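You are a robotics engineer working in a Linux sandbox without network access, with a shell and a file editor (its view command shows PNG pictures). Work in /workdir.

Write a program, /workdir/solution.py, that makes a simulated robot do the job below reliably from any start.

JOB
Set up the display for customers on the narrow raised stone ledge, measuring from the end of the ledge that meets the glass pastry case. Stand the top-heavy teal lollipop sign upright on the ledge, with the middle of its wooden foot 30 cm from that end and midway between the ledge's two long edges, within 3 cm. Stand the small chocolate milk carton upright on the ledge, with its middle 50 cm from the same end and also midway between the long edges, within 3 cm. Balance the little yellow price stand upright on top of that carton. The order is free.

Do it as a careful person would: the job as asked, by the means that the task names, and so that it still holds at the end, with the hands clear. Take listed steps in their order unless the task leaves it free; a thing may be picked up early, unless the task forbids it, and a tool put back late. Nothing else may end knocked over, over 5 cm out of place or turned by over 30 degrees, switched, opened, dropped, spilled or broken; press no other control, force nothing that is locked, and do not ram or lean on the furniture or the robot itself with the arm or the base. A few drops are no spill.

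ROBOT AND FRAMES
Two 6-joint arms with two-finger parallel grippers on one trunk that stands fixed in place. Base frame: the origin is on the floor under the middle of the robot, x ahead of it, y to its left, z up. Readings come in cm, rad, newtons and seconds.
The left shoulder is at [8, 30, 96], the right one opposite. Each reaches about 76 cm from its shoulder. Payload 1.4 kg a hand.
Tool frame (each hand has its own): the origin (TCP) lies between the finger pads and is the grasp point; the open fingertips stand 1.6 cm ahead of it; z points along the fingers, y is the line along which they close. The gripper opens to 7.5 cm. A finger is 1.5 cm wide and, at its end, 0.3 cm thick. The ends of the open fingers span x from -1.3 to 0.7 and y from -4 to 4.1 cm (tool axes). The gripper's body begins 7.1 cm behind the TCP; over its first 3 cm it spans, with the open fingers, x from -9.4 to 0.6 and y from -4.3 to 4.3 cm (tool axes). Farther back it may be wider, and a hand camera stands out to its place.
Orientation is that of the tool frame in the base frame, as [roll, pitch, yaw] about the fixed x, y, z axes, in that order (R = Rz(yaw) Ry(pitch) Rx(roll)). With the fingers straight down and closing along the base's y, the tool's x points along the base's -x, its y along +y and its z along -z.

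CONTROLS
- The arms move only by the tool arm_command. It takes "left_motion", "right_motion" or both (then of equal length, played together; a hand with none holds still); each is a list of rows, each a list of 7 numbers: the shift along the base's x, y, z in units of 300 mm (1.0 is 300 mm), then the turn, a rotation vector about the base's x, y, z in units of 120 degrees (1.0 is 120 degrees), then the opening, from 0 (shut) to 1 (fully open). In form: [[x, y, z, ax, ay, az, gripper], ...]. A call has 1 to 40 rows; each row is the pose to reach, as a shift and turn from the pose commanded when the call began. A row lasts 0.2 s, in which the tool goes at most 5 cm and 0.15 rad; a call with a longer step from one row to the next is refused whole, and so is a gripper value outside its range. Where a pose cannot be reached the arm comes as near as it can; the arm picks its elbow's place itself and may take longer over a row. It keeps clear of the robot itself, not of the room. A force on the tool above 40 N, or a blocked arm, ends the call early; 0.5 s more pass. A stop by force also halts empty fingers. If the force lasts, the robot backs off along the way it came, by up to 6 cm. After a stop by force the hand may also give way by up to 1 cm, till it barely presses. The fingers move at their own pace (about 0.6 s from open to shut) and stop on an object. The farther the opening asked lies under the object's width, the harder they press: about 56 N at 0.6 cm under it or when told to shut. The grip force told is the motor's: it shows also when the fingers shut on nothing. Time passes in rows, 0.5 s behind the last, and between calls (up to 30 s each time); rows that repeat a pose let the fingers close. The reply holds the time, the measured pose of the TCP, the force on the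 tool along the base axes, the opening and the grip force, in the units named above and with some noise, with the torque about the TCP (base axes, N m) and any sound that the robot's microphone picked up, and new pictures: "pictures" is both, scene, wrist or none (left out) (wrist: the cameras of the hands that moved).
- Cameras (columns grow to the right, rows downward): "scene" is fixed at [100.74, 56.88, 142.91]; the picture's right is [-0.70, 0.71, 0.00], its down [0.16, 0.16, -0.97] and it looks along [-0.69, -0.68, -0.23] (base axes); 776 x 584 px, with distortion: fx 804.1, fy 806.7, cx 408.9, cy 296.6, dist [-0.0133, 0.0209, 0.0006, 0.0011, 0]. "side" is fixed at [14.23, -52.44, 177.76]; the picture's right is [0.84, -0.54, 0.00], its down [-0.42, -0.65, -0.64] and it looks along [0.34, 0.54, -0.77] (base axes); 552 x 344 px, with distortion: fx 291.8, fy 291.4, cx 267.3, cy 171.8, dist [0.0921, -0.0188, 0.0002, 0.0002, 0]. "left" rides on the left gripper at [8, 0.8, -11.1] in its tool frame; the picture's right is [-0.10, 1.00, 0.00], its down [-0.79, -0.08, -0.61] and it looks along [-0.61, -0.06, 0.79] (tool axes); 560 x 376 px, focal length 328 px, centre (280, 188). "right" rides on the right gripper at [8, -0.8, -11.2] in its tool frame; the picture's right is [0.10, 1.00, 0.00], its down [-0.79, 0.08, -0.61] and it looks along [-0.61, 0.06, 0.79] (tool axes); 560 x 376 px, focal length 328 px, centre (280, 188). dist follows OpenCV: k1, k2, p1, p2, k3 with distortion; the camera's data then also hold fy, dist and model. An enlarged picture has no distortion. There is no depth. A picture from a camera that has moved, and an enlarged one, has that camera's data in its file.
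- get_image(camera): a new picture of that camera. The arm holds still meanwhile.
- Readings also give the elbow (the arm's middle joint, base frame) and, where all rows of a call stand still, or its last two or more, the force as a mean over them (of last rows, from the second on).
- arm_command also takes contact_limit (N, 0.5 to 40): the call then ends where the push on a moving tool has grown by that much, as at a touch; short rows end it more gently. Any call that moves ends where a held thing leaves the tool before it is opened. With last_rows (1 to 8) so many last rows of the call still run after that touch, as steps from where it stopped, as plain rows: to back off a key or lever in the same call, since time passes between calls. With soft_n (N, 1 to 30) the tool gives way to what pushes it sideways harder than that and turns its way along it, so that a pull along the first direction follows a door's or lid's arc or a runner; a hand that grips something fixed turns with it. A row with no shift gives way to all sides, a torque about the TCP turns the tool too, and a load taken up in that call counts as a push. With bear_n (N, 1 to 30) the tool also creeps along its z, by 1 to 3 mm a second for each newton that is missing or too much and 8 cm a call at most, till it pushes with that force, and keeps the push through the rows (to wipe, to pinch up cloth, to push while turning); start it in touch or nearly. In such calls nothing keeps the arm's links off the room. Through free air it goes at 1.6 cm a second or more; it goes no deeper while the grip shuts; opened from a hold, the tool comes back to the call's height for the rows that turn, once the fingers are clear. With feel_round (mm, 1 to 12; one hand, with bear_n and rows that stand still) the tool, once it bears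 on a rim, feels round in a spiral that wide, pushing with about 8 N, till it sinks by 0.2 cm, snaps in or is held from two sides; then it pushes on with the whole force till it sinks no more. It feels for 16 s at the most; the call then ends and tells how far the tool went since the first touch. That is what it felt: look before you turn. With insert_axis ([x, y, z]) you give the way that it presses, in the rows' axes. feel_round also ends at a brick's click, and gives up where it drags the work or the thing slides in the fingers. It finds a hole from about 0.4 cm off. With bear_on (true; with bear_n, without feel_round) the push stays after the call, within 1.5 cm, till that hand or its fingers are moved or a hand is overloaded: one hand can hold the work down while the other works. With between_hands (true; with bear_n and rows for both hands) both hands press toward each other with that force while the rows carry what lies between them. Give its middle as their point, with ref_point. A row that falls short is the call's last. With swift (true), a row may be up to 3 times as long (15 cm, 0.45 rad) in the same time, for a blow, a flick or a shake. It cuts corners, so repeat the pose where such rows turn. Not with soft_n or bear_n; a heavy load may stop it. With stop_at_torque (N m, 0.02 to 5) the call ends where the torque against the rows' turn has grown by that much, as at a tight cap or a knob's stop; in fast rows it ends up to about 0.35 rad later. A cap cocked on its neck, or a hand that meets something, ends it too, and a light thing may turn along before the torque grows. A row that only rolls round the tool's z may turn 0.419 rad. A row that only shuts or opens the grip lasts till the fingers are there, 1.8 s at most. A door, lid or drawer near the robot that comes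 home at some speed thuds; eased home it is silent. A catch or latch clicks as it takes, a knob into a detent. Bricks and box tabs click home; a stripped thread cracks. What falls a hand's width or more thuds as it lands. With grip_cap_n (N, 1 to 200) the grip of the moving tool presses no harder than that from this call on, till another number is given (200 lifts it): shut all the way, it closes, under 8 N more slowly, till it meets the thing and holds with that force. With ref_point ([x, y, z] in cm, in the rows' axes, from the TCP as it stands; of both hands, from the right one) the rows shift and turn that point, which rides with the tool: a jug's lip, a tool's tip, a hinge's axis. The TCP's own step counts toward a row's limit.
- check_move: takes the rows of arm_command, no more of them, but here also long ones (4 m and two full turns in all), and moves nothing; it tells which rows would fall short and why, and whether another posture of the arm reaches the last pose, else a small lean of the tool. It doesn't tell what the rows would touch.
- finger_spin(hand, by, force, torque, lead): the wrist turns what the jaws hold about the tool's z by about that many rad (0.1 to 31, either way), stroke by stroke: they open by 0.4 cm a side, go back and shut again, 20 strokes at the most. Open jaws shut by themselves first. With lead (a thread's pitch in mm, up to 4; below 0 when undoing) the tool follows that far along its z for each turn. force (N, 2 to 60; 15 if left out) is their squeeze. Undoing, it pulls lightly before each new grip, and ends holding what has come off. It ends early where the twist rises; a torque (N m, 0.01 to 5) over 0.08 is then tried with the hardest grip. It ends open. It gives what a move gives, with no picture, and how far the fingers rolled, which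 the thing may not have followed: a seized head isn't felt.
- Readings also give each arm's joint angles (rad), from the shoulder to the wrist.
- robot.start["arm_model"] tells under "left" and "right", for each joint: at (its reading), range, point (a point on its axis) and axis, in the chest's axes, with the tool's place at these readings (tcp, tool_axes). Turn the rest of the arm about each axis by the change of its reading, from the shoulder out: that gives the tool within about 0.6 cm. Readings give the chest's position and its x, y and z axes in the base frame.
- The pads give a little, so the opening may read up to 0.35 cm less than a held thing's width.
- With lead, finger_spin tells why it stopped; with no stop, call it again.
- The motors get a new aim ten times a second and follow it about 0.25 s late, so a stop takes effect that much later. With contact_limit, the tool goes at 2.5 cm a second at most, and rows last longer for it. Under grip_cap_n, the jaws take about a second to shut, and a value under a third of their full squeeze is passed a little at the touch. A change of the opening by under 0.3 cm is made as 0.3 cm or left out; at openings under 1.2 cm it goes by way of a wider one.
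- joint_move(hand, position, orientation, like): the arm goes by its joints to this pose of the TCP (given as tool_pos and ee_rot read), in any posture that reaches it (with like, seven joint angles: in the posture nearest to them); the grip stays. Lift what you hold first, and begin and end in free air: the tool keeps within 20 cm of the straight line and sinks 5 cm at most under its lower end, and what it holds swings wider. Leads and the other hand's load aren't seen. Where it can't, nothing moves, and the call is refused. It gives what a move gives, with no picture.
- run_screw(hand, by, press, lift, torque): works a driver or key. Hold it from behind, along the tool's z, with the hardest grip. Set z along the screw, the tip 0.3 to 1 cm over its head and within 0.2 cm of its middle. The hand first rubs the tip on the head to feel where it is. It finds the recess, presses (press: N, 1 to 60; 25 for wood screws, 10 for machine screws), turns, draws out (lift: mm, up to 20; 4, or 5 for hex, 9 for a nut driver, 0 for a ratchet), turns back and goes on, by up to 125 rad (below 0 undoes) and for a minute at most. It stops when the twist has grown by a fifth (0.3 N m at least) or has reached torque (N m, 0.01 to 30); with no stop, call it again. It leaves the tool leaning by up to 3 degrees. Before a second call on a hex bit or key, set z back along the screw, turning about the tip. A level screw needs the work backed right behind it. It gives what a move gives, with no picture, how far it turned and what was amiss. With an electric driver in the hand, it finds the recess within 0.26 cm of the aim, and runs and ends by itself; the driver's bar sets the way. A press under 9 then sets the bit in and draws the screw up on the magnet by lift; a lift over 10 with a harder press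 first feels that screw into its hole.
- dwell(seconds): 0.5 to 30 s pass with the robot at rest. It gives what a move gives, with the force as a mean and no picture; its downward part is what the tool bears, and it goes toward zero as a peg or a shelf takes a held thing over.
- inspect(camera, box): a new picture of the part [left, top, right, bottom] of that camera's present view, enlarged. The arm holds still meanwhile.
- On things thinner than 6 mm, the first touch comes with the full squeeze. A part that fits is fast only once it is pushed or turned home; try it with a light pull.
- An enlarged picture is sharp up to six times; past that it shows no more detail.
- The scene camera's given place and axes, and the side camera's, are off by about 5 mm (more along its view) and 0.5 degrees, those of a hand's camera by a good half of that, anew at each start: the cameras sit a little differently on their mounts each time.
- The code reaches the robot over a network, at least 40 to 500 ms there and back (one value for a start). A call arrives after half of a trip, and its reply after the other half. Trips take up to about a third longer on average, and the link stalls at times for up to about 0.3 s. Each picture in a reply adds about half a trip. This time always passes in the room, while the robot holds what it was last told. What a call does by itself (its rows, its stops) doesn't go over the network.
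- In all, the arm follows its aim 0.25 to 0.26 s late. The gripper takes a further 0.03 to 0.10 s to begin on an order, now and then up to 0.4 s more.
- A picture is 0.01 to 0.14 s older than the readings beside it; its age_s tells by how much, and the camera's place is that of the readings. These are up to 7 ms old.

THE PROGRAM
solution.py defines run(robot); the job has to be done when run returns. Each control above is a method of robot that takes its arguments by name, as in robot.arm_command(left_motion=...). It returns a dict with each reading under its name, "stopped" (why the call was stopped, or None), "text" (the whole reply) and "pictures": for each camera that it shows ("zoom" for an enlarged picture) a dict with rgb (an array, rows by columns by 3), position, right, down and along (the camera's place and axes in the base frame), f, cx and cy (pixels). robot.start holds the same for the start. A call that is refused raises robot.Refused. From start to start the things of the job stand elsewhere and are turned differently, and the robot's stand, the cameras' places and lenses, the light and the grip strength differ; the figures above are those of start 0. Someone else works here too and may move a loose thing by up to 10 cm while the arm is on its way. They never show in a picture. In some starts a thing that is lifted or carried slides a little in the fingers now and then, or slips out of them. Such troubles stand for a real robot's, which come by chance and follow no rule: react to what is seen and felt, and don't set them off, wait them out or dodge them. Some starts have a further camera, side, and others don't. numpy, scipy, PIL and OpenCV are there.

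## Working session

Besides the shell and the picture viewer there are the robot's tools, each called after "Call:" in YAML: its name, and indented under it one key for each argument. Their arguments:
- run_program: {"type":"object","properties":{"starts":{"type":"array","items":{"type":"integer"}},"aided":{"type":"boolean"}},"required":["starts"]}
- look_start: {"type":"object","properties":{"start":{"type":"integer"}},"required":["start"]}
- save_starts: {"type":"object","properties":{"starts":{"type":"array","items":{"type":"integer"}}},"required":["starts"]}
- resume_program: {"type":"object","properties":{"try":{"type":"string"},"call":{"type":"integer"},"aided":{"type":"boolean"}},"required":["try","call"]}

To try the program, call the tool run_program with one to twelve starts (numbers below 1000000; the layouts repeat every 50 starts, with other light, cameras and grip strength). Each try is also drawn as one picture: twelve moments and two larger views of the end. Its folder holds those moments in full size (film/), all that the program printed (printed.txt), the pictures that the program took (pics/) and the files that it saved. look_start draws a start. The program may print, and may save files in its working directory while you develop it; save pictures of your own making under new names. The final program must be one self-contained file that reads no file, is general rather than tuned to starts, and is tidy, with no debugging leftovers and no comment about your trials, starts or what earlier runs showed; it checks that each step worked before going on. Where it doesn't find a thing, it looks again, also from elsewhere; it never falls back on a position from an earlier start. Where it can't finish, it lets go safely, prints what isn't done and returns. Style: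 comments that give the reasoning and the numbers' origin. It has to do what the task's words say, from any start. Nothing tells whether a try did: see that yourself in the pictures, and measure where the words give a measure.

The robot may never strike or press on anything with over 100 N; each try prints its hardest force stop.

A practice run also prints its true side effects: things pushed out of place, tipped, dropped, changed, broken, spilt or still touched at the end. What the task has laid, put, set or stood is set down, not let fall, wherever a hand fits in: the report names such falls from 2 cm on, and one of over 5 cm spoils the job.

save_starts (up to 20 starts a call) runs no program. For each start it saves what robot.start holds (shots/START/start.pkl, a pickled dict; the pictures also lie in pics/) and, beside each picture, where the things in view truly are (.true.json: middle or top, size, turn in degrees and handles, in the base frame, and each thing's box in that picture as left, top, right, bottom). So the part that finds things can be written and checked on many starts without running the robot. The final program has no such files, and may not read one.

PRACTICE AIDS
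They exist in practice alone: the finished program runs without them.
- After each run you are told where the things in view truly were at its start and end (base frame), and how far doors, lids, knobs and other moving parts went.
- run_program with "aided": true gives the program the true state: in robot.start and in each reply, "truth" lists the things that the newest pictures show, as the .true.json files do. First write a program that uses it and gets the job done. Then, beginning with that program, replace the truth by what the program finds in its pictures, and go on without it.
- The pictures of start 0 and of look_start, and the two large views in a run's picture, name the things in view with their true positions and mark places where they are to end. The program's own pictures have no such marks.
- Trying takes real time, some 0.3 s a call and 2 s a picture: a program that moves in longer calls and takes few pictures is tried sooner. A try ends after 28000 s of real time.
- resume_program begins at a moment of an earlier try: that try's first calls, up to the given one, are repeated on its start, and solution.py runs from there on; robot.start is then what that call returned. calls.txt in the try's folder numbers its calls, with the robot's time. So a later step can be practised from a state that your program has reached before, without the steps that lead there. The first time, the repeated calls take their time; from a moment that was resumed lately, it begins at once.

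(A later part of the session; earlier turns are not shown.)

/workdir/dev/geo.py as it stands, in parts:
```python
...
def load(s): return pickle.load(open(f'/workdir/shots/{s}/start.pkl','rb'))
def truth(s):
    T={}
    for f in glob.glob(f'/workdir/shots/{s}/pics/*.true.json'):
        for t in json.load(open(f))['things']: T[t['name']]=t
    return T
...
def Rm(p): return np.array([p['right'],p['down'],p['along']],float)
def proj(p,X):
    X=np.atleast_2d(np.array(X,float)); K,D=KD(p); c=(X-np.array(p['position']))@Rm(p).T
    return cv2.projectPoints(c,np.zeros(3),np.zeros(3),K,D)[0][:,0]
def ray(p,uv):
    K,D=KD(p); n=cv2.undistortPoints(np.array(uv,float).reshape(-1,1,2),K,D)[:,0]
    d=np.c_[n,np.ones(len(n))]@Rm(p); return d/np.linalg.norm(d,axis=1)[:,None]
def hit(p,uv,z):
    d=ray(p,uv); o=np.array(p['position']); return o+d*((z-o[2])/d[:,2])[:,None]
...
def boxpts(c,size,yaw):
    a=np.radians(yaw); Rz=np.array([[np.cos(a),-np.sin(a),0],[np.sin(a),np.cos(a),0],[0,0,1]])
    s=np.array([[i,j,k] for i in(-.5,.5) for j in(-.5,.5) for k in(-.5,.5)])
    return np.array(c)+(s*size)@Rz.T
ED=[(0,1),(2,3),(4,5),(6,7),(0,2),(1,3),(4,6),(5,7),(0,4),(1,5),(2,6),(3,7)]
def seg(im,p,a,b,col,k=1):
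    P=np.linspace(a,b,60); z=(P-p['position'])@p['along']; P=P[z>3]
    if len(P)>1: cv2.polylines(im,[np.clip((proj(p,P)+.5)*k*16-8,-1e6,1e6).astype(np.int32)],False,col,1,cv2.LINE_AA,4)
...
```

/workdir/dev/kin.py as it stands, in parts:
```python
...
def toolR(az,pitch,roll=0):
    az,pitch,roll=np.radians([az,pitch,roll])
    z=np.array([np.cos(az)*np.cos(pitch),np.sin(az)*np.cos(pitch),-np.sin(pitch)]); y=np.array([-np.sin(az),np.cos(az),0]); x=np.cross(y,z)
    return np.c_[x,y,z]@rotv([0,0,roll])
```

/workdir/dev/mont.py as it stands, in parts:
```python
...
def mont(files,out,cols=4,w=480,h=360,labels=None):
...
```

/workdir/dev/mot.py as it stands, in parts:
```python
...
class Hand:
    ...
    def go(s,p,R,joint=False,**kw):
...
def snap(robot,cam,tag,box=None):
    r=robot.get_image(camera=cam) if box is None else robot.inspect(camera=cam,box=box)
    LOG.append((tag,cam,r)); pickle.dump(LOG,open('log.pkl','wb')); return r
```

View /workdir/dev/m1.png

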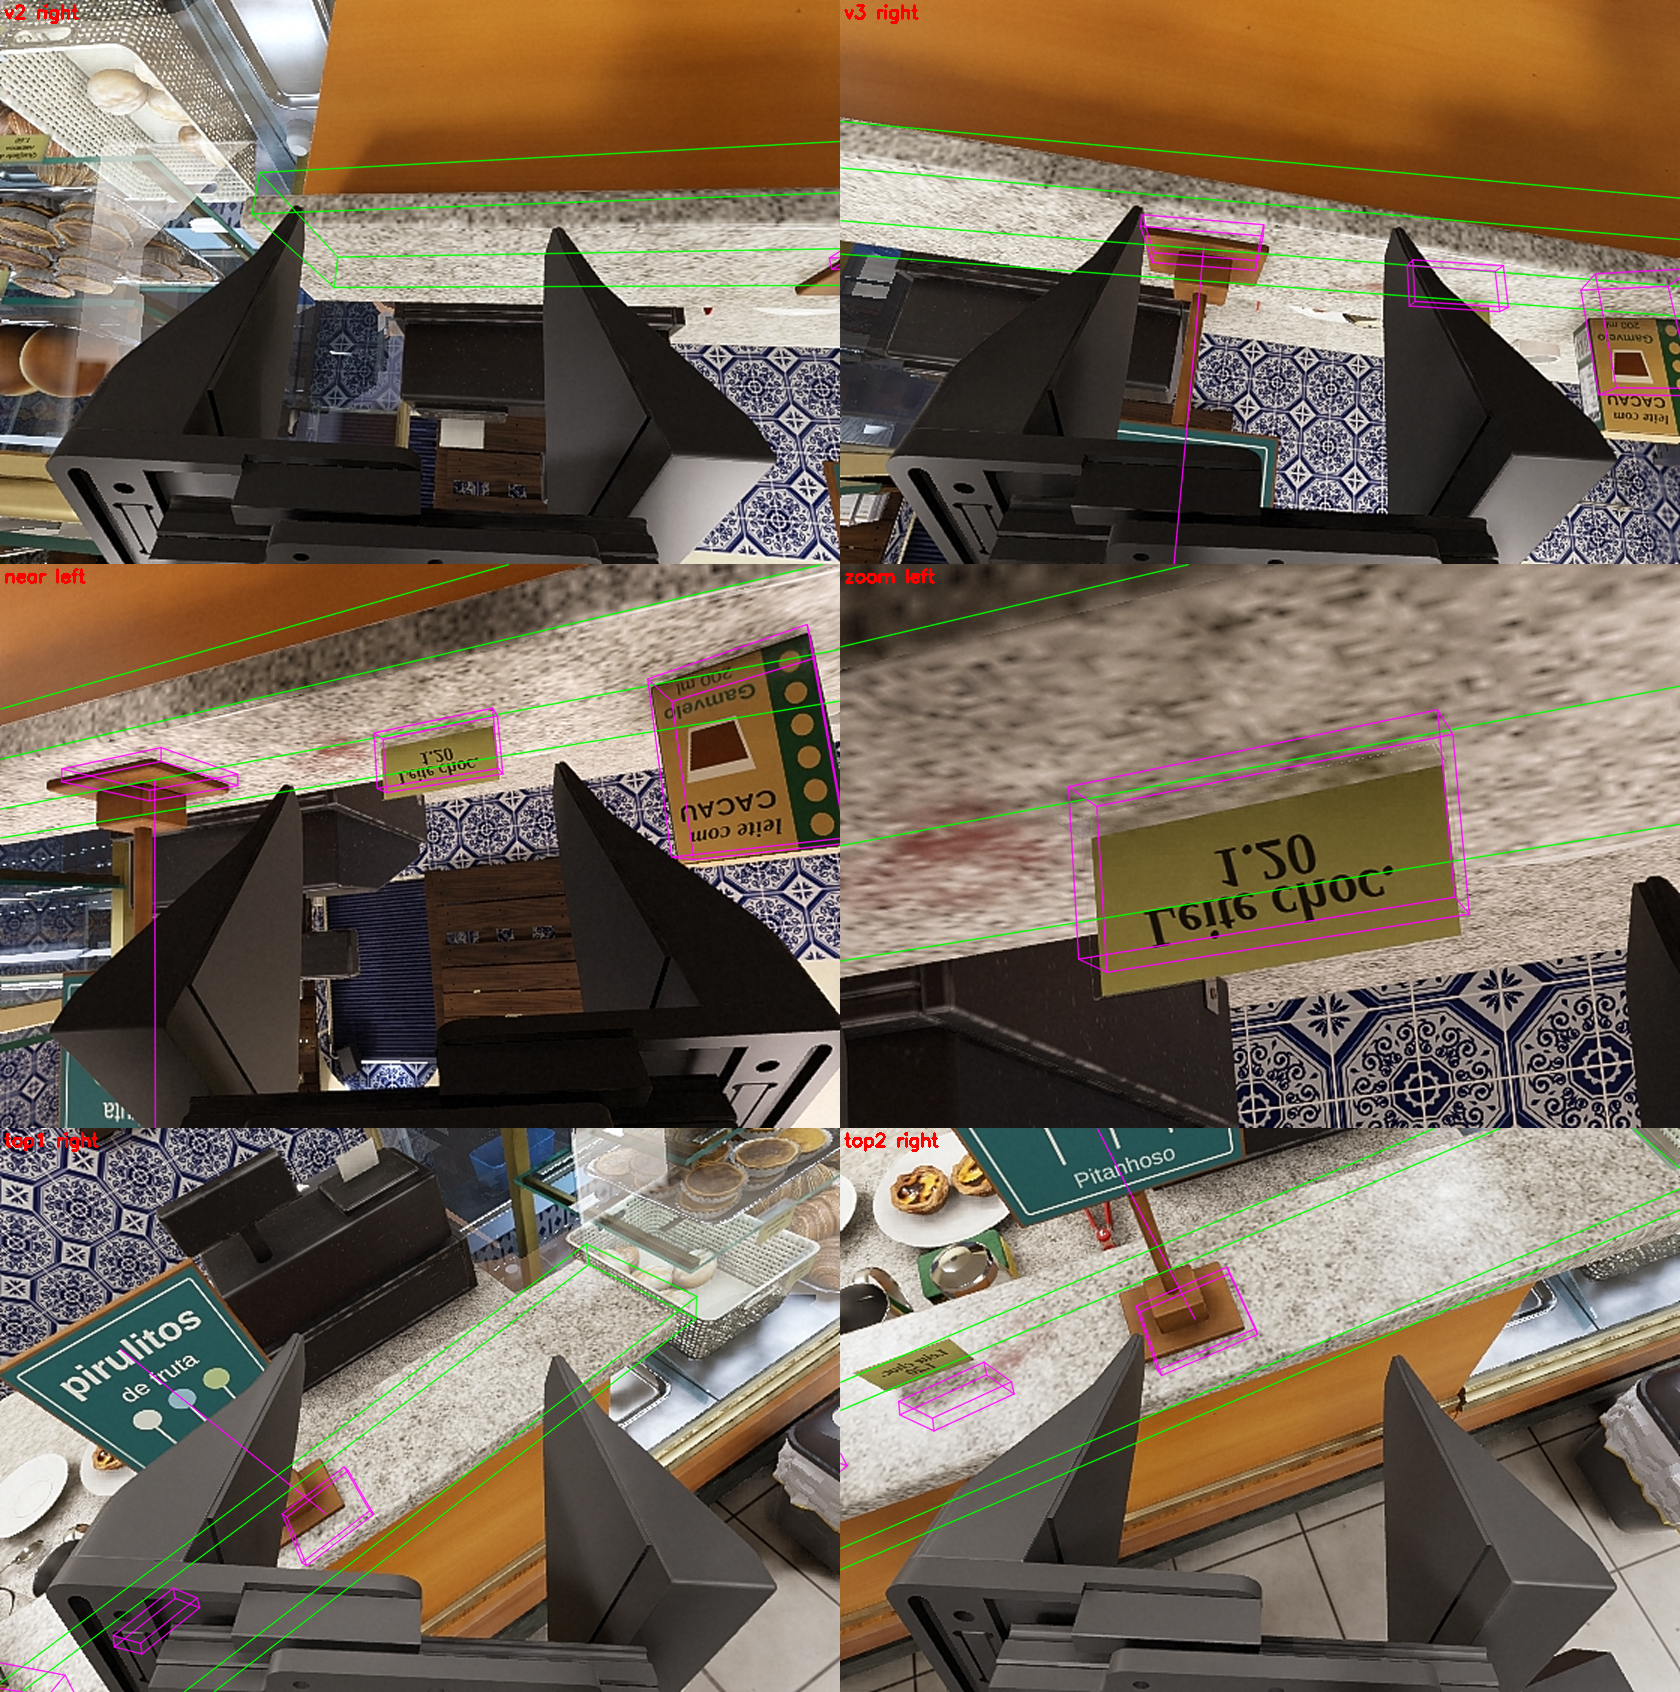

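```bash
cd /workdir/dev; cat > a.py <<'E'
from geo import *
L=pickle.load(open('../runs/003_start0/log.pkl','rb')); T=truth(0)
for i in (3,4,6,7,9):
    t,c,r=L[i]; p=list(r['pictures'].values())[0]; print(t,c,list(r.keys()))
    for o in r['truth']:
        if 'box' in o:
            uv=proj(p,boxpts(o['centre'],o['size'],o['yaw'])); print('   ',o['name'],o['box'],np.r_[uv.min(0),uv.max(0)].round(1))
for s in (0,1,3,5):
  p=load(s)['pictures']['scene']
  for o in json.load(open(f'../shots/{s}/pics/000_scene.true.json'))['things'][:4]:
        if 'box' in o:
            uv=proj(p,boxpts(o['centre'],o['size'],o['yaw'])); print('   ',o['name'],o['box'],np.r_[uv.min(0),uv.max(0)].round(1))
print(cv2.createLineSegmentDetector())
E
python3 a.py; python3 -c "import torch" ; python3 -c "import sklearn"; python3 -c "import matplotlib"
```

```text
v3 right ['stopped', 'text', 'taken', 'truth', 'pictures']
v3 left ['stopped', 'text', 'taken', 'truth', 'pictures']
near left ['stopped', 'text', 'taken', 'truth', 'pictures']
zoom left ['stopped', 'text', '3.11 times; it has an f, cx and cy of its own', 'truth', 'pictures']
top2 right ['stopped', 'text', 'taken', 'truth', 'pictures']
    lollipop sign [217, 235, 301, 467] [193.3 224.9 311.8 466.5]
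    chocolate milk carton [424, 456, 503, 574] [422.  449.  502.3 570. ]
    price stand [330, 468, 383, 516] [328.5 456.5 384.1 510.4]
    lollipop sign [461, 139, 519, 300] [448.1 138.3 527.5 306. ]
    chocolate milk carton [395, 201, 430, 250] [388.9 201.1 423.9 250.7]
    price stand [423, 235, 450, 257] [415.3 232.3 443.2 257.4]
    lollipop sign [358, 276, 450, 446] [355.2 271.9 449.5 451.6]
    chocolate milk carton [508, 352, 558, 421] [504.9 356.  555.4 426.7]
    price stand [476, 389, 496, 432] [473.6 392.8 492.9 435.7]
    lollipop sign [461, 135, 531, 297] [453.6 141.2 545.4 308.9]
    chocolate milk carton [349, 183, 379, 224] [351.1 189.4 381.2 230.9]
    price stand [411, 231, 437, 255] [409.1 236.9 438.6 261.3]
< cv2.LineSegmentDetector 0x7f793aaa18b0>Traceback (most recent call last):
  File "<string>", line 1, in <module>
    import torch
ModuleNotFoundError: No module named 'torch'
Traceback (most recent call last):
  File "<string>", line 1, in <module>
    import sklearn
ModuleNotFoundError: No module named 'sklearn'
Traceback (most recent call last):
  File "<string>", line 1, in <module>
    import matplotlib
ModuleNotFoundError: No module named 'matplotlib'
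```

```bash
cd /workdir/dev; cat > ex2.py <<'E'
def zoomat(robot,cam,P,half,tag):
    p=robot.start['pictures'][cam] if cam in('scene','side') else robot.get_image(camera=cam)['pictures'][cam]
    c=np.array([p['right'],p['down'],p['along']])@(np.array(P)-p['position']); u,v=p['f']*c[:2]/c[2]+[p['cx'],p['cy']]
    H,W=p['rgb'].shape[:2]; w=half*p['f']/c[2]; h=w*H/W
    if not(0<u<W and 0<v<H): print('out',tag); return
    u=np.clip(u,w,W-w); v=np.clip(v,h,H-h)
    snap(robot,cam,tag,[int(u-w),int(v-h),int(u+w),int(v+h)])
def run(robot):
    L,R=Hand(robot,'left'),Hand(robot,'right')
    T={t['name']:t for t in robot.start['truth']}
    s=np.array(T['lollipop sign']['centre']); l=np.array(T["customers' ledge"]['top'])
    zoomat(robot,'scene',R.p+[0,0,8],20,'hand')
    for h in (L,R):
        y=h.p[1]
        h.go([26,y,h.p[2]+2],toolR(0,90))
        h.go([26,y,max(h.p[2],102)],toolR(0,85))
        h.go([28,y,113],toolR(0,57))
    R.go([28,-15,113],toolR(30,57))
    zoomat(robot,'scene',s,19,'sign')
    zoomat(robot,'scene',s-[0,0,10],8,'foot')
    zoomat(robot,'scene',T['price stand']['centre'],6,'stand')
    zoomat(robot,'scene',T['chocolate milk carton']['centre'],8,'carton')
    zoomat(robot,'scene',l+[0,-95,-3],16,'end')
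E
cat kin.py mot.py ex2.py > ../solution.py
```

```text
(no output)
```

Call:
run_program:
  starts: [8,1,3,10]
  aided: true

```text
start 8: the program ran to its end; ended at 13 s after 13 calls; force stops 0; side effects: none; picture: runs/004_start8/film.png
truly, at the start (base frame, cm): lollipop sign middle [56.7, -17.5, 116.9], turned -90.0 degrees; customers' ledge top [56.2, 36.2, 104.5], turned -90.0 degrees; chocolate milk carton middle [55.4, 26.3, 108.7], turned -170.0 degrees; price stand middle [55.4, -0.6, 106.1], turned 139.0 degrees; tumbler middle [70.0, 21.0, 94.6], turned -90.0 degrees; steel milk jug middle [70.5, 9.5, 95.5], turned 0.0 degrees; espresso cup middle [75.5, 31.0, 92.8], turned 10.0 degrees
truly, at the end (base frame, cm): lollipop sign middle [56.7, -17.5, 116.9], turned -90.0 degrees; customers' ledge top [56.2, 36.2, 104.5], turned -90.0 degrees; chocolate milk carton middle [55.4, 26.3, 108.7], turned -170.0 degrees; price stand middle [55.4, -0.6, 106.1], turned 139.0 degrees
left go [26.   30.08 90.44] err [ 0.3  -0.03 -0.11] [ 0.1 -0.1 -0.2] F [4.2, -1.2, 0.8] t 1.4
left go [ 26.    30.08 102.  ] err [-0.24  0.02 -0.25] [0.  0.7 0. ] F [0.9, -1.7, -1.9] t 2.9
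left go [ 28.    30.08 113.  ] err [-0.03  0.01  0.22] [-0.2 -0.1  0.2] F [1.9, -0.4, 3.4] t 4.8
right go [ 26.   -30.16  90.44] err [ 0.25  0.   -0.05] [-0.4  0.1  0.1] F [5.4, -0.9, 1.7] t 5.9
right go [ 26.   -30.16 102.  ] err [-0.29  0.08 -0.2 ] [ 0.3  0.8 -0.1] F [-0.5, 0.6, -3.0] t 7.4
right go [ 28.   -30.16 113.  ] err [-0.15 -0.18 -0.18] [ 0.1  0.2 -0.3] F [-1.0, 1.3, -5.7] t 9.4
right go [ 28. -15. 113.] err [ 0.06 -0.11  0.26] [ 0.5 -0.8 -0.1] F [-1.6, -3.4, -5.9] t 11.3

start 1: the program ran to its end; ended at 11 s after 13 calls; force stops 0; side effects: none; picture: runs/004_start1/film.png
truly, at the start (base frame, cm): lollipop sign middle [60.9, -0.3, 116.9], turned -90.0 degrees; customers' ledge top [56.2, 46.2, 104.5], turned -90.0 degrees; chocolate milk carton middle [55.9, 22.6, 108.7], turned 8.0 degrees; price stand middle [58.8, 17.2, 106.1], turned 21.0 degrees; tumbler middle [70.0, 31.0, 94.6], turned -90.0 degrees; steel milk jug middle [70.5, 19.5, 95.5], turned 0.0 degrees; sugar pourer middle [68.5, 8.5, 96.7], turned -90.0 degrees
truly, at the end (base frame, cm): lollipop sign middle [60.9, -0.3, 116.9], turned -90.0 degrees; customers' ledge top [56.2, 46.2, 104.5], turned -90.0 degrees; chocolate milk carton middle [55.9, 22.6, 108.7], turned 8.0 degrees; price stand middle [58.8, 17.2, 106.1], turned 21.0 degrees
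left go [26.   30.01 90.51] err [ 0.15 -0.06 -0.06] [-0.1 -0.3 -0.2] F [3.1, 0.0, 1.0] t 1.1
left go [ 26.    30.01 102.  ] err [-0.09  0.2  -0.19] [0.  0.7 0.1] F [-0.3, -1.5, -2.3] t 2.5
left go [ 28.    30.01 113.  ] err [-0.29 -0.17 -0.29] [0.2 0.9 0.2] F [-0.6, 1.0, -4.2] t 4.3
right go [ 26.   -29.94  90.43] err [ 0.48 -0.02 -0.04] [ 0.1 -0.1  0.3] F [3.5, 0.0, 0.8] t 5.4
right go [ 26.   -29.94 102.  ] err [-0.51 -0.05 -0.28] [-0.   0.9 -0.2] F [-2.3, 1.0, -3.4] t 6.8
right go [ 28.   -29.94 113.  ] err [-0.15  0.07  0.02] [0.2 0.1 0. ] F [-0.6, -1.5, -4.4] t 8.6
right go [ 28. -15. 113.] err [ 0.11 -0.35  0.1 ] [ 0.1 -0.6 -0.2] F [-0.8, -0.4, -1.8] t 10.4

start 3: the program ran to its end; ended at 12 s after 13 calls; force stops 0; side effects: none; picture: runs/004_start3/film.png
truly, at the start (base frame, cm): lollipop sign middle [48.4, -9.9, 116.9], turned -90.0 degrees; customers' ledge top [46.2, 41.2, 104.5], turned -90.0 degrees; chocolate milk carton middle [43.7, 10.0, 108.7], turned -127.0 degrees; price stand middle [45.5, 2.6, 106.1], turned -175.0 degrees; sandwich press plug middle [52.3, 48.0, 97.5], turned 90.0 degrees; tumbler middle [60.0, 26.0, 94.6], turned -90.0 degrees; steel milk jug middle [60.5, 14.5, 95.5], turned 0.0 degrees; espresso cup middle [65.5, 36.0, 92.8], turned 10.0 degrees; sandwich press cord middle [57.2, 53.9, 91.0]; sugar pourer middle [58.5, 3.5, 96.7], turned -90.0 degrees
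truly, at the end (base frame, cm): lollipop sign middle [48.4, -9.9, 116.9], turned -90.0 degrees; customers' ledge top [46.2, 41.2, 104.5], turned -90.0 degrees; chocolate milk carton middle [43.7, 10.0, 108.7], turned -127.0 degrees; price stand middle [45.5, 2.6, 106.1], turned -175.0 degrees; sandwich press plug middle [52.3, 48.0, 97.5], turned 90.0 degrees; tumbler middle [60.0, 26.0, 94.6], turned -90.0 degrees; steel milk jug middle [60.5, 14.5, 95.5], turned 0.0 degrees; sugar pourer middle [58.5, 3.5, 96.7], turned -90.0 degrees; espresso cup middle [65.5, 36.0, 92.8], turned 10.0 degrees; sandwich press cord middle [57.2, 53.9, 91.0]
left go [ 26.    30.28 105.28] err [ 4.22  0.02 -1.92] [ 0.5 -0.3  0.1] F [3.4, -0.7, 1.7] t 1.1
left go [ 26.    30.28 103.36] err [-0.23  0.01  0.13] [-0.   0.3 -0.3] F [3.8, 0.1, 1.7] t 2.2
left go [ 28.    30.28 113.  ] err [-0.33 -0.07 -0.48] [-0.3  0.7  0.3] F [-1.8, -1.1, -3.4] t 3.9
right go [ 26.   -46.22 105.43] err [-2.1  -0.04 -1.92] [-0.3 -0.4 -0.3] F [-4.0, 2.5, -3.8] t 4.8
right go [ 26.   -46.22 103.51] err [-0.23  0.07 -0.01] [-0.2  0.5  0.1] F [-4.4, 2.4, -5.2] t 5.7
right go [ 28.   -46.22 113.  ] err [ 0.27  0.12 -0.41] [ 0.9  0.8 -0.2] F [0.3, 0.3, -3.7] t 7.4
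right go [ 28. -15. 113.] err [ 0.01 -0.31  0.46] [-0.2 -1.   0.1] F [-0.4, 0.5, 0.3] t 10.3

start 10: the program ran to its end; ended at 13 s after 11 calls; force stops 0; side effects: none; picture: runs/004_start10/film.png
truly, at the start (base frame, cm): lollipop sign middle [55.0, -14.8, 116.9], turned -90.0 degrees; customers' ledge top [56.2, 36.2, 104.5], turned -90.0 degrees; chocolate milk carton middle [55.5, 23.6, 108.7], turned -147.0 degrees; price stand middle [57.5, 5.5, 106.1], turned 170.0 degrees; sandwich press plug middle [62.3, 43.0, 97.5], turned 90.0 degrees; tumbler middle [70.0, 21.0, 94.6], turned -90.0 degrees; sandwich press cord middle [67.2, 48.9, 91.0]; steel milk jug middle [70.5, 9.5, 95.5], turned 0.0 degrees; espresso cup middle [75.5, 31.0, 92.8], turned 10.0 degrees
truly, at the end (base frame, cm): lollipop sign middle [55.0, -14.8, 116.9], turned -90.0 degrees; customers' ledge top [56.2, 36.2, 104.5], turned -90.0 degrees; chocolate milk carton middle [55.5, 23.6, 108.7], turned -147.0 degrees; price stand middle [57.5, 5.5, 106.1], turned 170.0 degrees; sandwich press plug middle [62.3, 43.0, 97.5], turned 90.0 degrees
out hand
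left go [26.   30.06 90.52] err [ 0.28 -0.02 -0.01] [-0.2 -0.4  0.1] F [3.1, 1.1, 0.2] t 1.1
left go [ 26.    30.06 102.  ] err [-0.34 -0.06 -0.24] [0.  0.8 0. ] F [-2.3, -0.2, -4.1] t 2.7
left go [ 28.    30.06 113.  ] err [-0.16  0.   -0.2 ] [0.2 0.8 0.1] F [-0.6, 0.0, -5.3] t 4.6
right go [ 26.   -30.02  90.45] err [ 0.25 -0.06 -0.06] [ 0.1 -0.1 -0.1] F [-0.7, -0.4, 0.5] t 5.8
right go [ 26.   -30.02 102.  ] err [-0.17  0.26 -0.31] [ 0.   0.8 -0. ] F [-0.2, -0.5, -2.9] t 7.3
right go [ 28.   -30.02 113.  ] err [-0.21 -0.12  0.02] [-0.3  0.5 -0.1] F [-0.6, 1.8, -3.4] t 9.2
right go [ 28. -15. 113.] err [-0.05 -0.27  0.12] [ 0.6 -0.5 -0.2] F [-0.9, -0.8, -2.4] t 11.2
out end
```

```bash
cd /workdir/dev; cat > a.py <<'E'
from geo import *; from mont import mont
ims=[];lb=[]
for s,tags in [(8,('hand','end')),(1,('hand','end')),(3,('sign','foot','stand','end')),(10,('sign','foot','stand','carton'))]:
    for t,c,r in pickle.load(open(f'../runs/004_start{s}/log.pkl','rb')):
        if t in tags: ims.append(r['pictures']['zoom']['rgb'][...,::-1]); lb.append(f'{s} {t}')
mont(ims,'m1.png',3,620,467,lb)
E
python3 a.py
```

```text
(no output)
```

View /workdir/dev/m1.png

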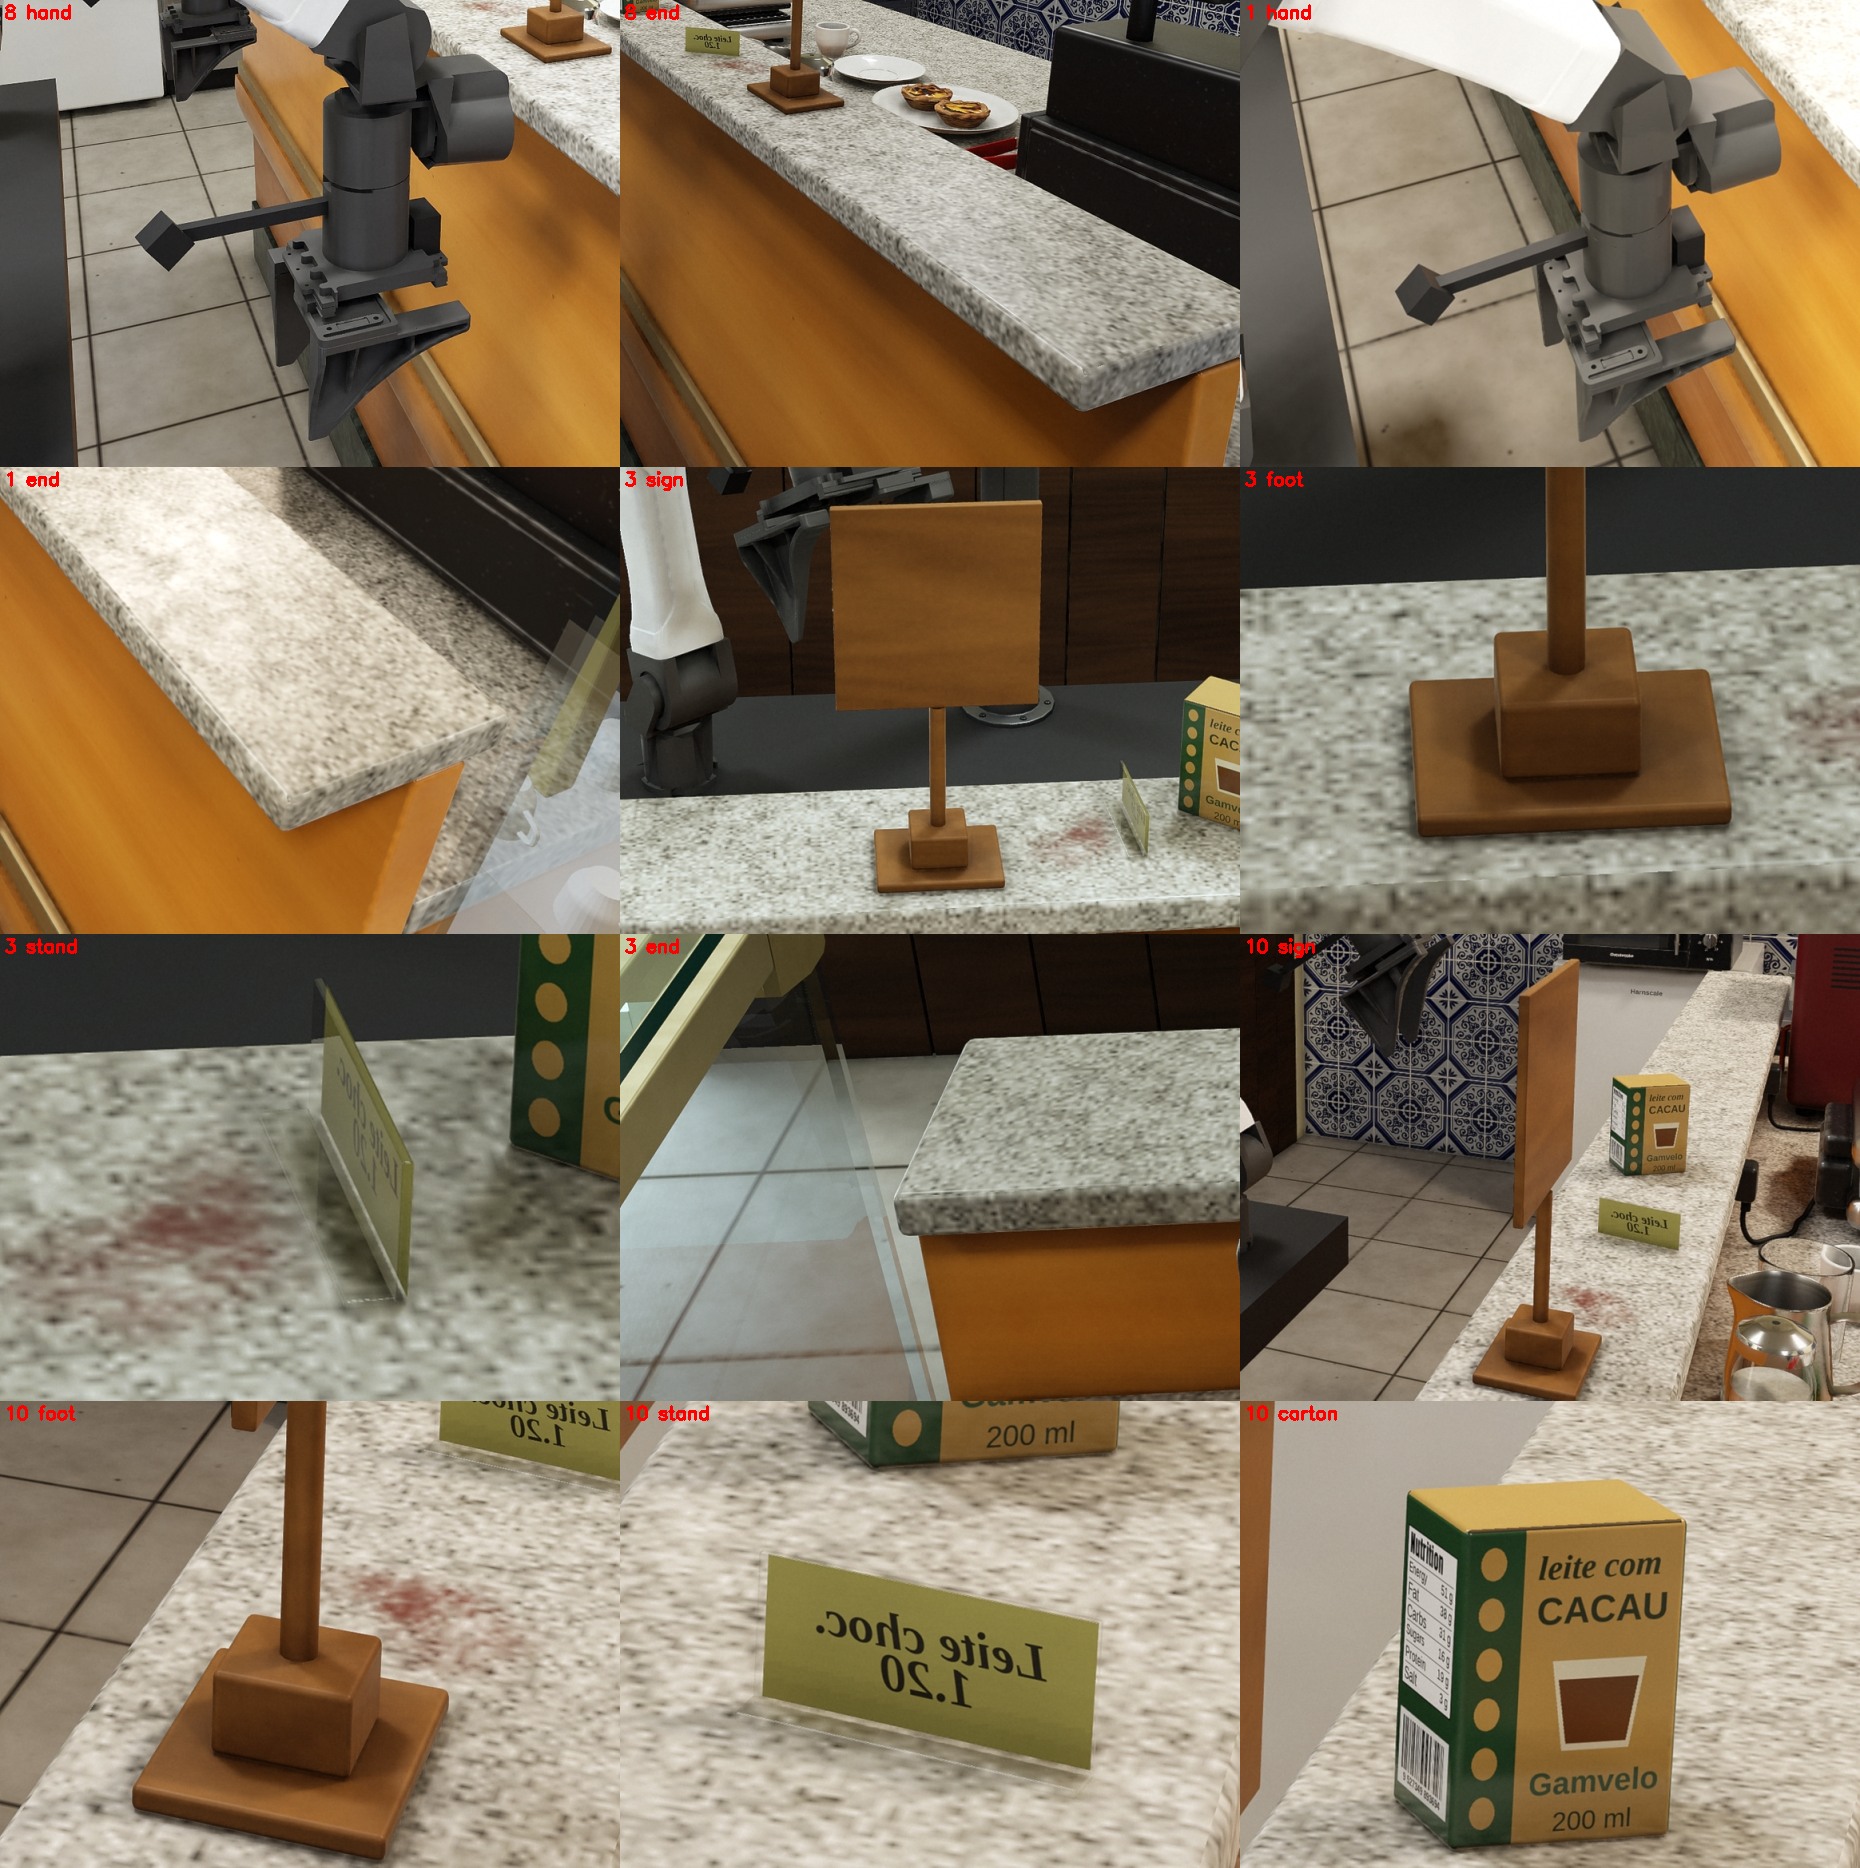

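```bash
cd /workdir/dev; cat > a.py <<'E'
from geo import *; from mont import mont; from kin import *
d=load(0)
for h,pts in (('left',[(191,147),(33,311),(107,303),(124,278),(200,200),(374,131),(545,290),(559,312),(447,260),(294,309)]),('right',[(198,137),(31,311),(76,246),(372,151),(517,306),(448,302),(436,275),(281,303)])):
    p=d['pictures'][h]; R=Rot.from_euler('xyz',d[h+'_ee_rot']).as_matrix(); t=np.array(d[h+'_tool_pos'])
    o=R.T@(p['position']-t); D=ray(p,pts)@R
    for uv,v in zip(pts,D): print(h,uv,'x=.6:',(o+v*(0.6-o[0])/v[0]).round(2),' |y|=3.75:',(o+v*(3.75*np.sign(v[1])-o[1])/v[1]).round(2))
ims=[]
for s in (8,1):
    d=load(s); t_,c,r=pickle.load(open(f'../runs/004_start{s}/log.pkl','rb'))[0]; p=r['pictures']['zoom']; im=p['rgb'].copy()
    R=Rot.from_euler('xyz',d['right_ee_rot']).as_matrix(); t=np.array(d['right_tool_pos'])
    def bx(lo,hi,col):
        lo,hi=np.array(lo),np.array(hi); P=boxpts((lo+hi)/2,hi-lo,0)@R.T+t
        for i,j in ED: seg(im,p,P[i],P[j],col)
    bx([-9.4,-4.3,-10.1],[.6,4.3,-7.1],(255,0,0)); bx([-1.3,-4,1.5],[.7,4,1.6],(0,255,0)); bx([7.5,-2,-13.4],[10,.5,-10.9],(0,255,255)); bx([-14.5,-3,-20],[-8,3,-13.5],(255,0,255)); bx([-9.4,-6.5,-6.8],[.6,6.5,-5.3],(255,255,0))
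    ims.append(im[...,::-1])
mont(ims,'m1.png',2,776,584)
E
python3 a.py
```

```text
left (191, 147) x=.6: [ 0.6  -4.06  2.15]  |y|=3.75: [ 1.07 -3.75  1.31]
left (33, 311) x=.6: [ 0.6  -6.65 -6.16]  |y|=3.75: [ 3.48 -3.75 -8.09]
left (107, 303) x=.6: [ 0.6  -4.6  -6.04]  |y|=3.75: [ 1.76 -3.75 -6.84]
left (124, 278) x=.6: [ 0.6  -4.44 -5.23]  |y|=3.75: [ 1.57 -3.75 -6.  ]
left (200, 200) x=.6: [ 0.6  -2.84 -1.86]  |y|=3.75: [-1.24 -3.75  0.43]
left (374, 131) x=.6: [0.6  4.42 2.18]  |y|=3.75: [ 2.02  3.75 -0.36]
left (545, 290) x=.6: [ 0.6   6.64 -6.37]  |y|=3.75: [ 4.35  3.75 -8.78]
left (559, 312) x=.6: [ 0.6   6.59 -6.96]  |y|=3.75: [ 4.31  3.75 -9.06]
left (447, 260) x=.6: [ 0.6   4.73 -5.29]  |y|=3.75: [ 2.5   3.75 -6.79]
left (294, 309) x=.6: [ 0.6   0.5  -6.52]  |y|=3.75: [-83.13  -3.75  45.63]
right (198, 137) x=.6: [ 0.6  -3.73  1.44]  |y|=3.75: [ 0.55 -3.75  1.53]
right (31, 311) x=.6: [ 0.6  -5.87 -7.1 ]  |y|=3.75: [ 3.71 -3.75 -8.88]
right (76, 246) x=.6: [ 0.6  -5.81 -5.11]  |y|=3.75: [ 3.66 -3.75 -7.68]
right (372, 151) x=.6: [0.6  4.11 1.52]  |y|=3.75: [1.13 3.75 0.6 ]
right (517, 306) x=.6: [ 0.6   6.4  -6.22]  |y|=3.75: [ 3.3   3.75 -8.09]
right (448, 302) x=.6: [ 0.6   4.44 -6.22]  |y|=3.75: [ 1.57  3.75 -6.89]
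right (436, 275) x=.6: [ 0.6   4.46 -5.33]  |y|=3.75: [ 1.58  3.75 -6.13]
right (281, 303) x=.6: [ 0.6  -0.09 -6.53]  |y|=3.75: [-37.1    3.75  17.97]
```

View /workdir/dev/m1.png

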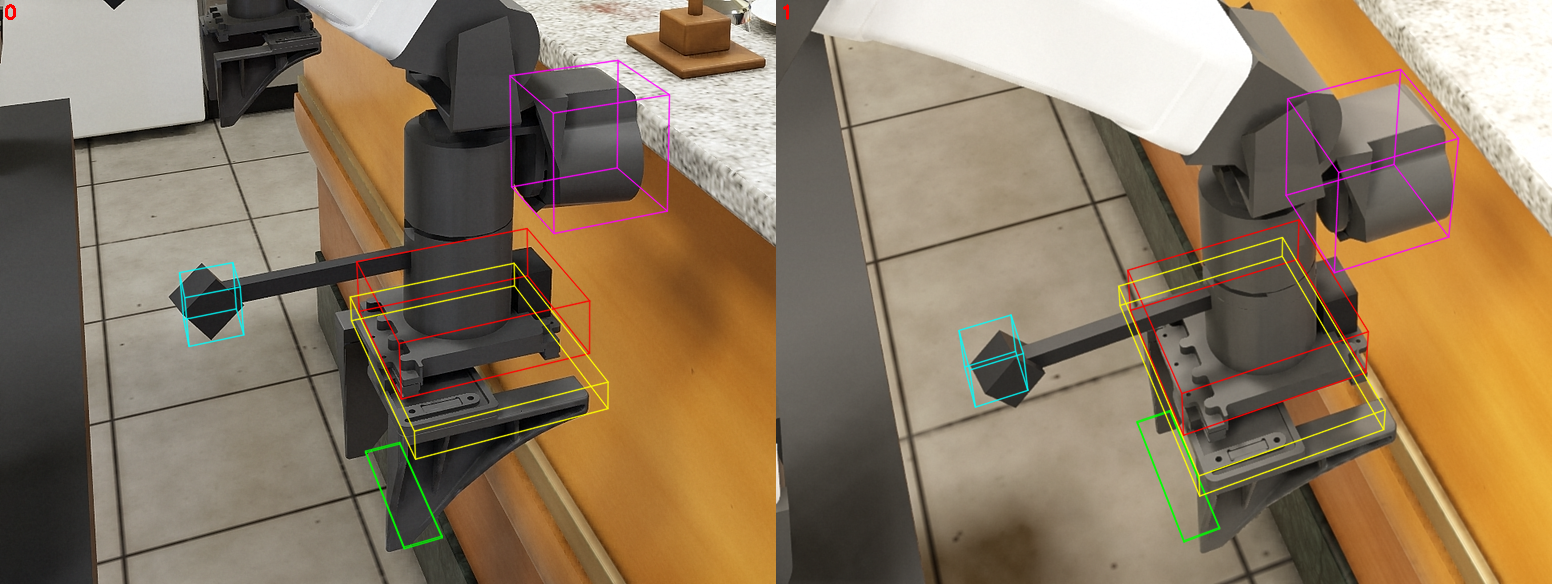

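```bash
cd /workdir/dev; cat > a.py <<'E'
from geo import *; from mont import mont; from kin import *
from scipy.optimize import least_squares
def get(s,tag):
    for t,c,r in pickle.load(open(f'../runs/004_start{s}/log.pkl','rb')):
        if t==tag: return r['pictures']['zoom']
k=776/620
def px(u,v,col,row): return np.array([(u-620*col)*k,(v-467*row)*k])
# clicked corners in the montage
obs=[]
def add(s,tag,col,row,items):
    p=get(s,tag)
    for f,(u,v) in items: obs.append(((s,tag),p,f,px(u,v,col,row)))
# params: plate hx,hy,h ; block hx,hy,h ; panel hy, z0, z1, x
add(3,'sign',1,1,[(lambda a:[a[9],-a[6],a[8]],(831,509)),(lambda a:[a[9],a[6],a[8]],(1042,504)),(lambda a:[a[9],-a[6],a[7]],(836,711)),(lambda a:[a[9],a[6],a[7]],(1038,705)),(lambda a:[a[0],-a[1],0],(876,893)),(lambda a:[a[0],a[1],0],(1005,888)),(lambda a:[-a[0],-a[1],a[2]],(874,830)),(lambda a:[-a[0],a[1],a[2]],(996,825))])
add(3,'foot',2,1,[(lambda a:[a[0],-a[1],0],(1419,838)),(lambda a:[a[0],a[1],0],(1732,824)),(lambda a:[a[0],-a[1],a[2]],(1418,815)),(lambda a:[a[0],a[1],a[2]],(1732,802)),(lambda a:[-a[0],-a[1],a[2]],(1409,681)),(lambda a:[-a[0],a[1],a[2]],(1710,668)),
 (lambda a:[a[3],-a[4],a[2]],(1502,779)),(lambda a:[a[3],a[4],a[2]],(1641,773)),(lambda a:[a[3],-a[4],a[5]],(1499,705)),(lambda a:[a[3],a[4],a[5]],(1641,699)),(lambda a:[-a[3],-a[4],a[5]],(1493,633)),(lambda a:[-a[3],a[4],a[5]],(1631,627)),(lambda a:[0,-a[10],6],(1547,560)),(lambda a:[0,a[10],6],(1585,558))])
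add(10,'foot',0,3,[(lambda a:[-a[0],-a[1],0],(132,1808)),(lambda a:[a[0],-a[1],0],(386,1861)),(lambda a:[a[0],-a[1],a[2]],(387,1838)),(lambda a:[a[0],a[1],a[2]],(450,1690)),(lambda a:[-a[3],-a[4],a[5]],(212,1679)),(lambda a:[a[3],-a[4],a[5]],(352,1703)),(lambda a:[a[3],-a[4],a[2]],(350,1779)),(lambda a:[a[3],a[4],a[5]],(383,1637)),(lambda a:[-a[3],a[4],a[5]],(255,1613))])
add(10,'sign',2,2,[(lambda a:[a[9],-a[6],a[8]],(1533,994)),(lambda a:[a[11],-a[6],a[8]],(1521,992)),(lambda a:[a[9],a[6],a[8]],(1580,960)),(lambda a:[a[9],-a[6],a[7]],(1525,1230)),(lambda a:[a[11],-a[6],a[7]],(1513,1227)),(lambda a:[-a[0],-a[1],0],(1476,1380)),(lambda a:[a[0],-a[1],0],(1579,1401))])
keys=sorted({o[0] for o in obs}); 
def res(v):
    r=[]
    for key,p,f,uv in obs:
        c=np.array(truth(key[0])['lollipop sign']['centre']); c[2]=104.5; i=keys.index(key)
        e=proj(p,c+f(v))[0]+v[12+2*i:14+2*i]-uv
        if f(v)[2]==6: e[1]=0
        r+=list(e)
    return np.array(r)
o=least_squares(res,np.r_[3.2,3.9,.8,1.5,1.7,3,6.2,11,25,.3,.5,-.3,np.zeros(8)]); print(o.x.round(2),np.abs(o.fun).max())
# card
p=get(10,'stand'); T=truth(10)['price stand']
uv=[px(*a,1,3) for a in [(769,1553),(1100,1623),(1090,1771),(763,1696)]]
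def res(v):
    a=np.radians(T['yaw']); e=np.array([np.cos(a),np.sin(a),0]); c=np.array(T['centre'])
    return np.concatenate([proj(p,c+e*i*v[0]+[0,0,j*v[1]])[0]+v[2:4]-u for (i,j),u in zip([(1,1),(-1,1),(-1,-1),(1,-1)],uv)])
o=least_squares(res,[3,1.3,0,0]); print('card',o.x.round(2),o.fun.round(1))
# ledge ends
for s,col,row,pts in [(8,1,0,[((1083,377),104.5),((1083,411),102)]),(1,0,1,[((287,800),104.5),((505,716),104.5),((285,832),102),((412,783),102),((465,760),102)]),(3,1,2,[((893,1200),104.5),((969,1039),104.5),((900,1234),102),((921,1235),102)])]:
    p=get(s,'end'); L=truth(s)["customers' ledge"]['top']
    for a,z in pts: print(s,a,(hit(p,px(*a,col,row),z)[0]-[L[0]+.3,L[1]-95.2,0]).round(1))
for h in('left','right'):
    out=[]
    for s in range(20):
        d=load(s); p=d['pictures'][h]; R=Rot.from_euler('xyz',d[h+'_ee_rot']).as_matrix(); t=np.array(d[h+'_tool_pos'])
        out.append(np.r_[R.T@(p['position']-t),(Rm(p)@R)[2],p['f'],d[h+'_tool_pos']])
    print(h,np.mean(out,0).round(2),np.std(out,0).round(3))
mont([load(s)['pictures']['left']['rgb'][100:340,:,::-1] for s in range(12)],'m1.png',3,560,240)
E
python3 a.py
```

```text
[  3.18   3.99   0.63   1.74   1.81   2.86   6.19  11.34  24.86   0.15
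   0.49  -0.49  18.28 -31.45   7.09 -11.68 -14.38  28.01  -1.8    8.27] 4.916462060082495
card [  3.3    1.5  -10.12  27.37] [ 0.2  0.  -0.7 -0.1  0.7  0.  -0.2  0. ]
8 (1083, 377) [ -8.8   0.5 104.5]
8 (1083, 411) [ -7.9   0.9 102. ]
1 (287, 800) [ -6.9  -0.5 104.5]
1 (505, 716) [  7.1  -0.6 104.5]
1 (285, 832) [ -6.5  -0.6 102. ]
1 (412, 783) [  1.5  -0.7 102. ]
1 (465, 760) [  5.3  -0.6 102. ]
3 (893, 1200) [  6.4   0.7 104.5]
3 (969, 1039) [ -8.1   0.7 104.5]
3 (900, 1234) [  5.7   0.5 102. ]
3 (921, 1235) [  5.9   1.5 102. ]
left [ 8.040e+00  8.700e-01 -1.118e+01 -6.100e-01 -6.000e-02  7.900e-01
  3.279e+02  3.067e+01  3.009e+01  8.308e+01] [1.700e-02 2.000e-02 1.700e-02 1.000e-03 1.000e-03 1.000e-03 0.000e+00
 1.410e-01 1.350e-01 7.111e+00]
right [ 7.970e+00 -8.400e-01 -1.134e+01 -6.100e-01  6.000e-02  7.900e-01
  3.279e+02  3.023e+01 -3.086e+01  8.296e+01] [2.800e-02 2.000e-02 2.200e-02 1.000e-03 1.000e-03 1.000e-03 0.000e+00
 1.495e+00 3.526e+00 7.187e+00]
```

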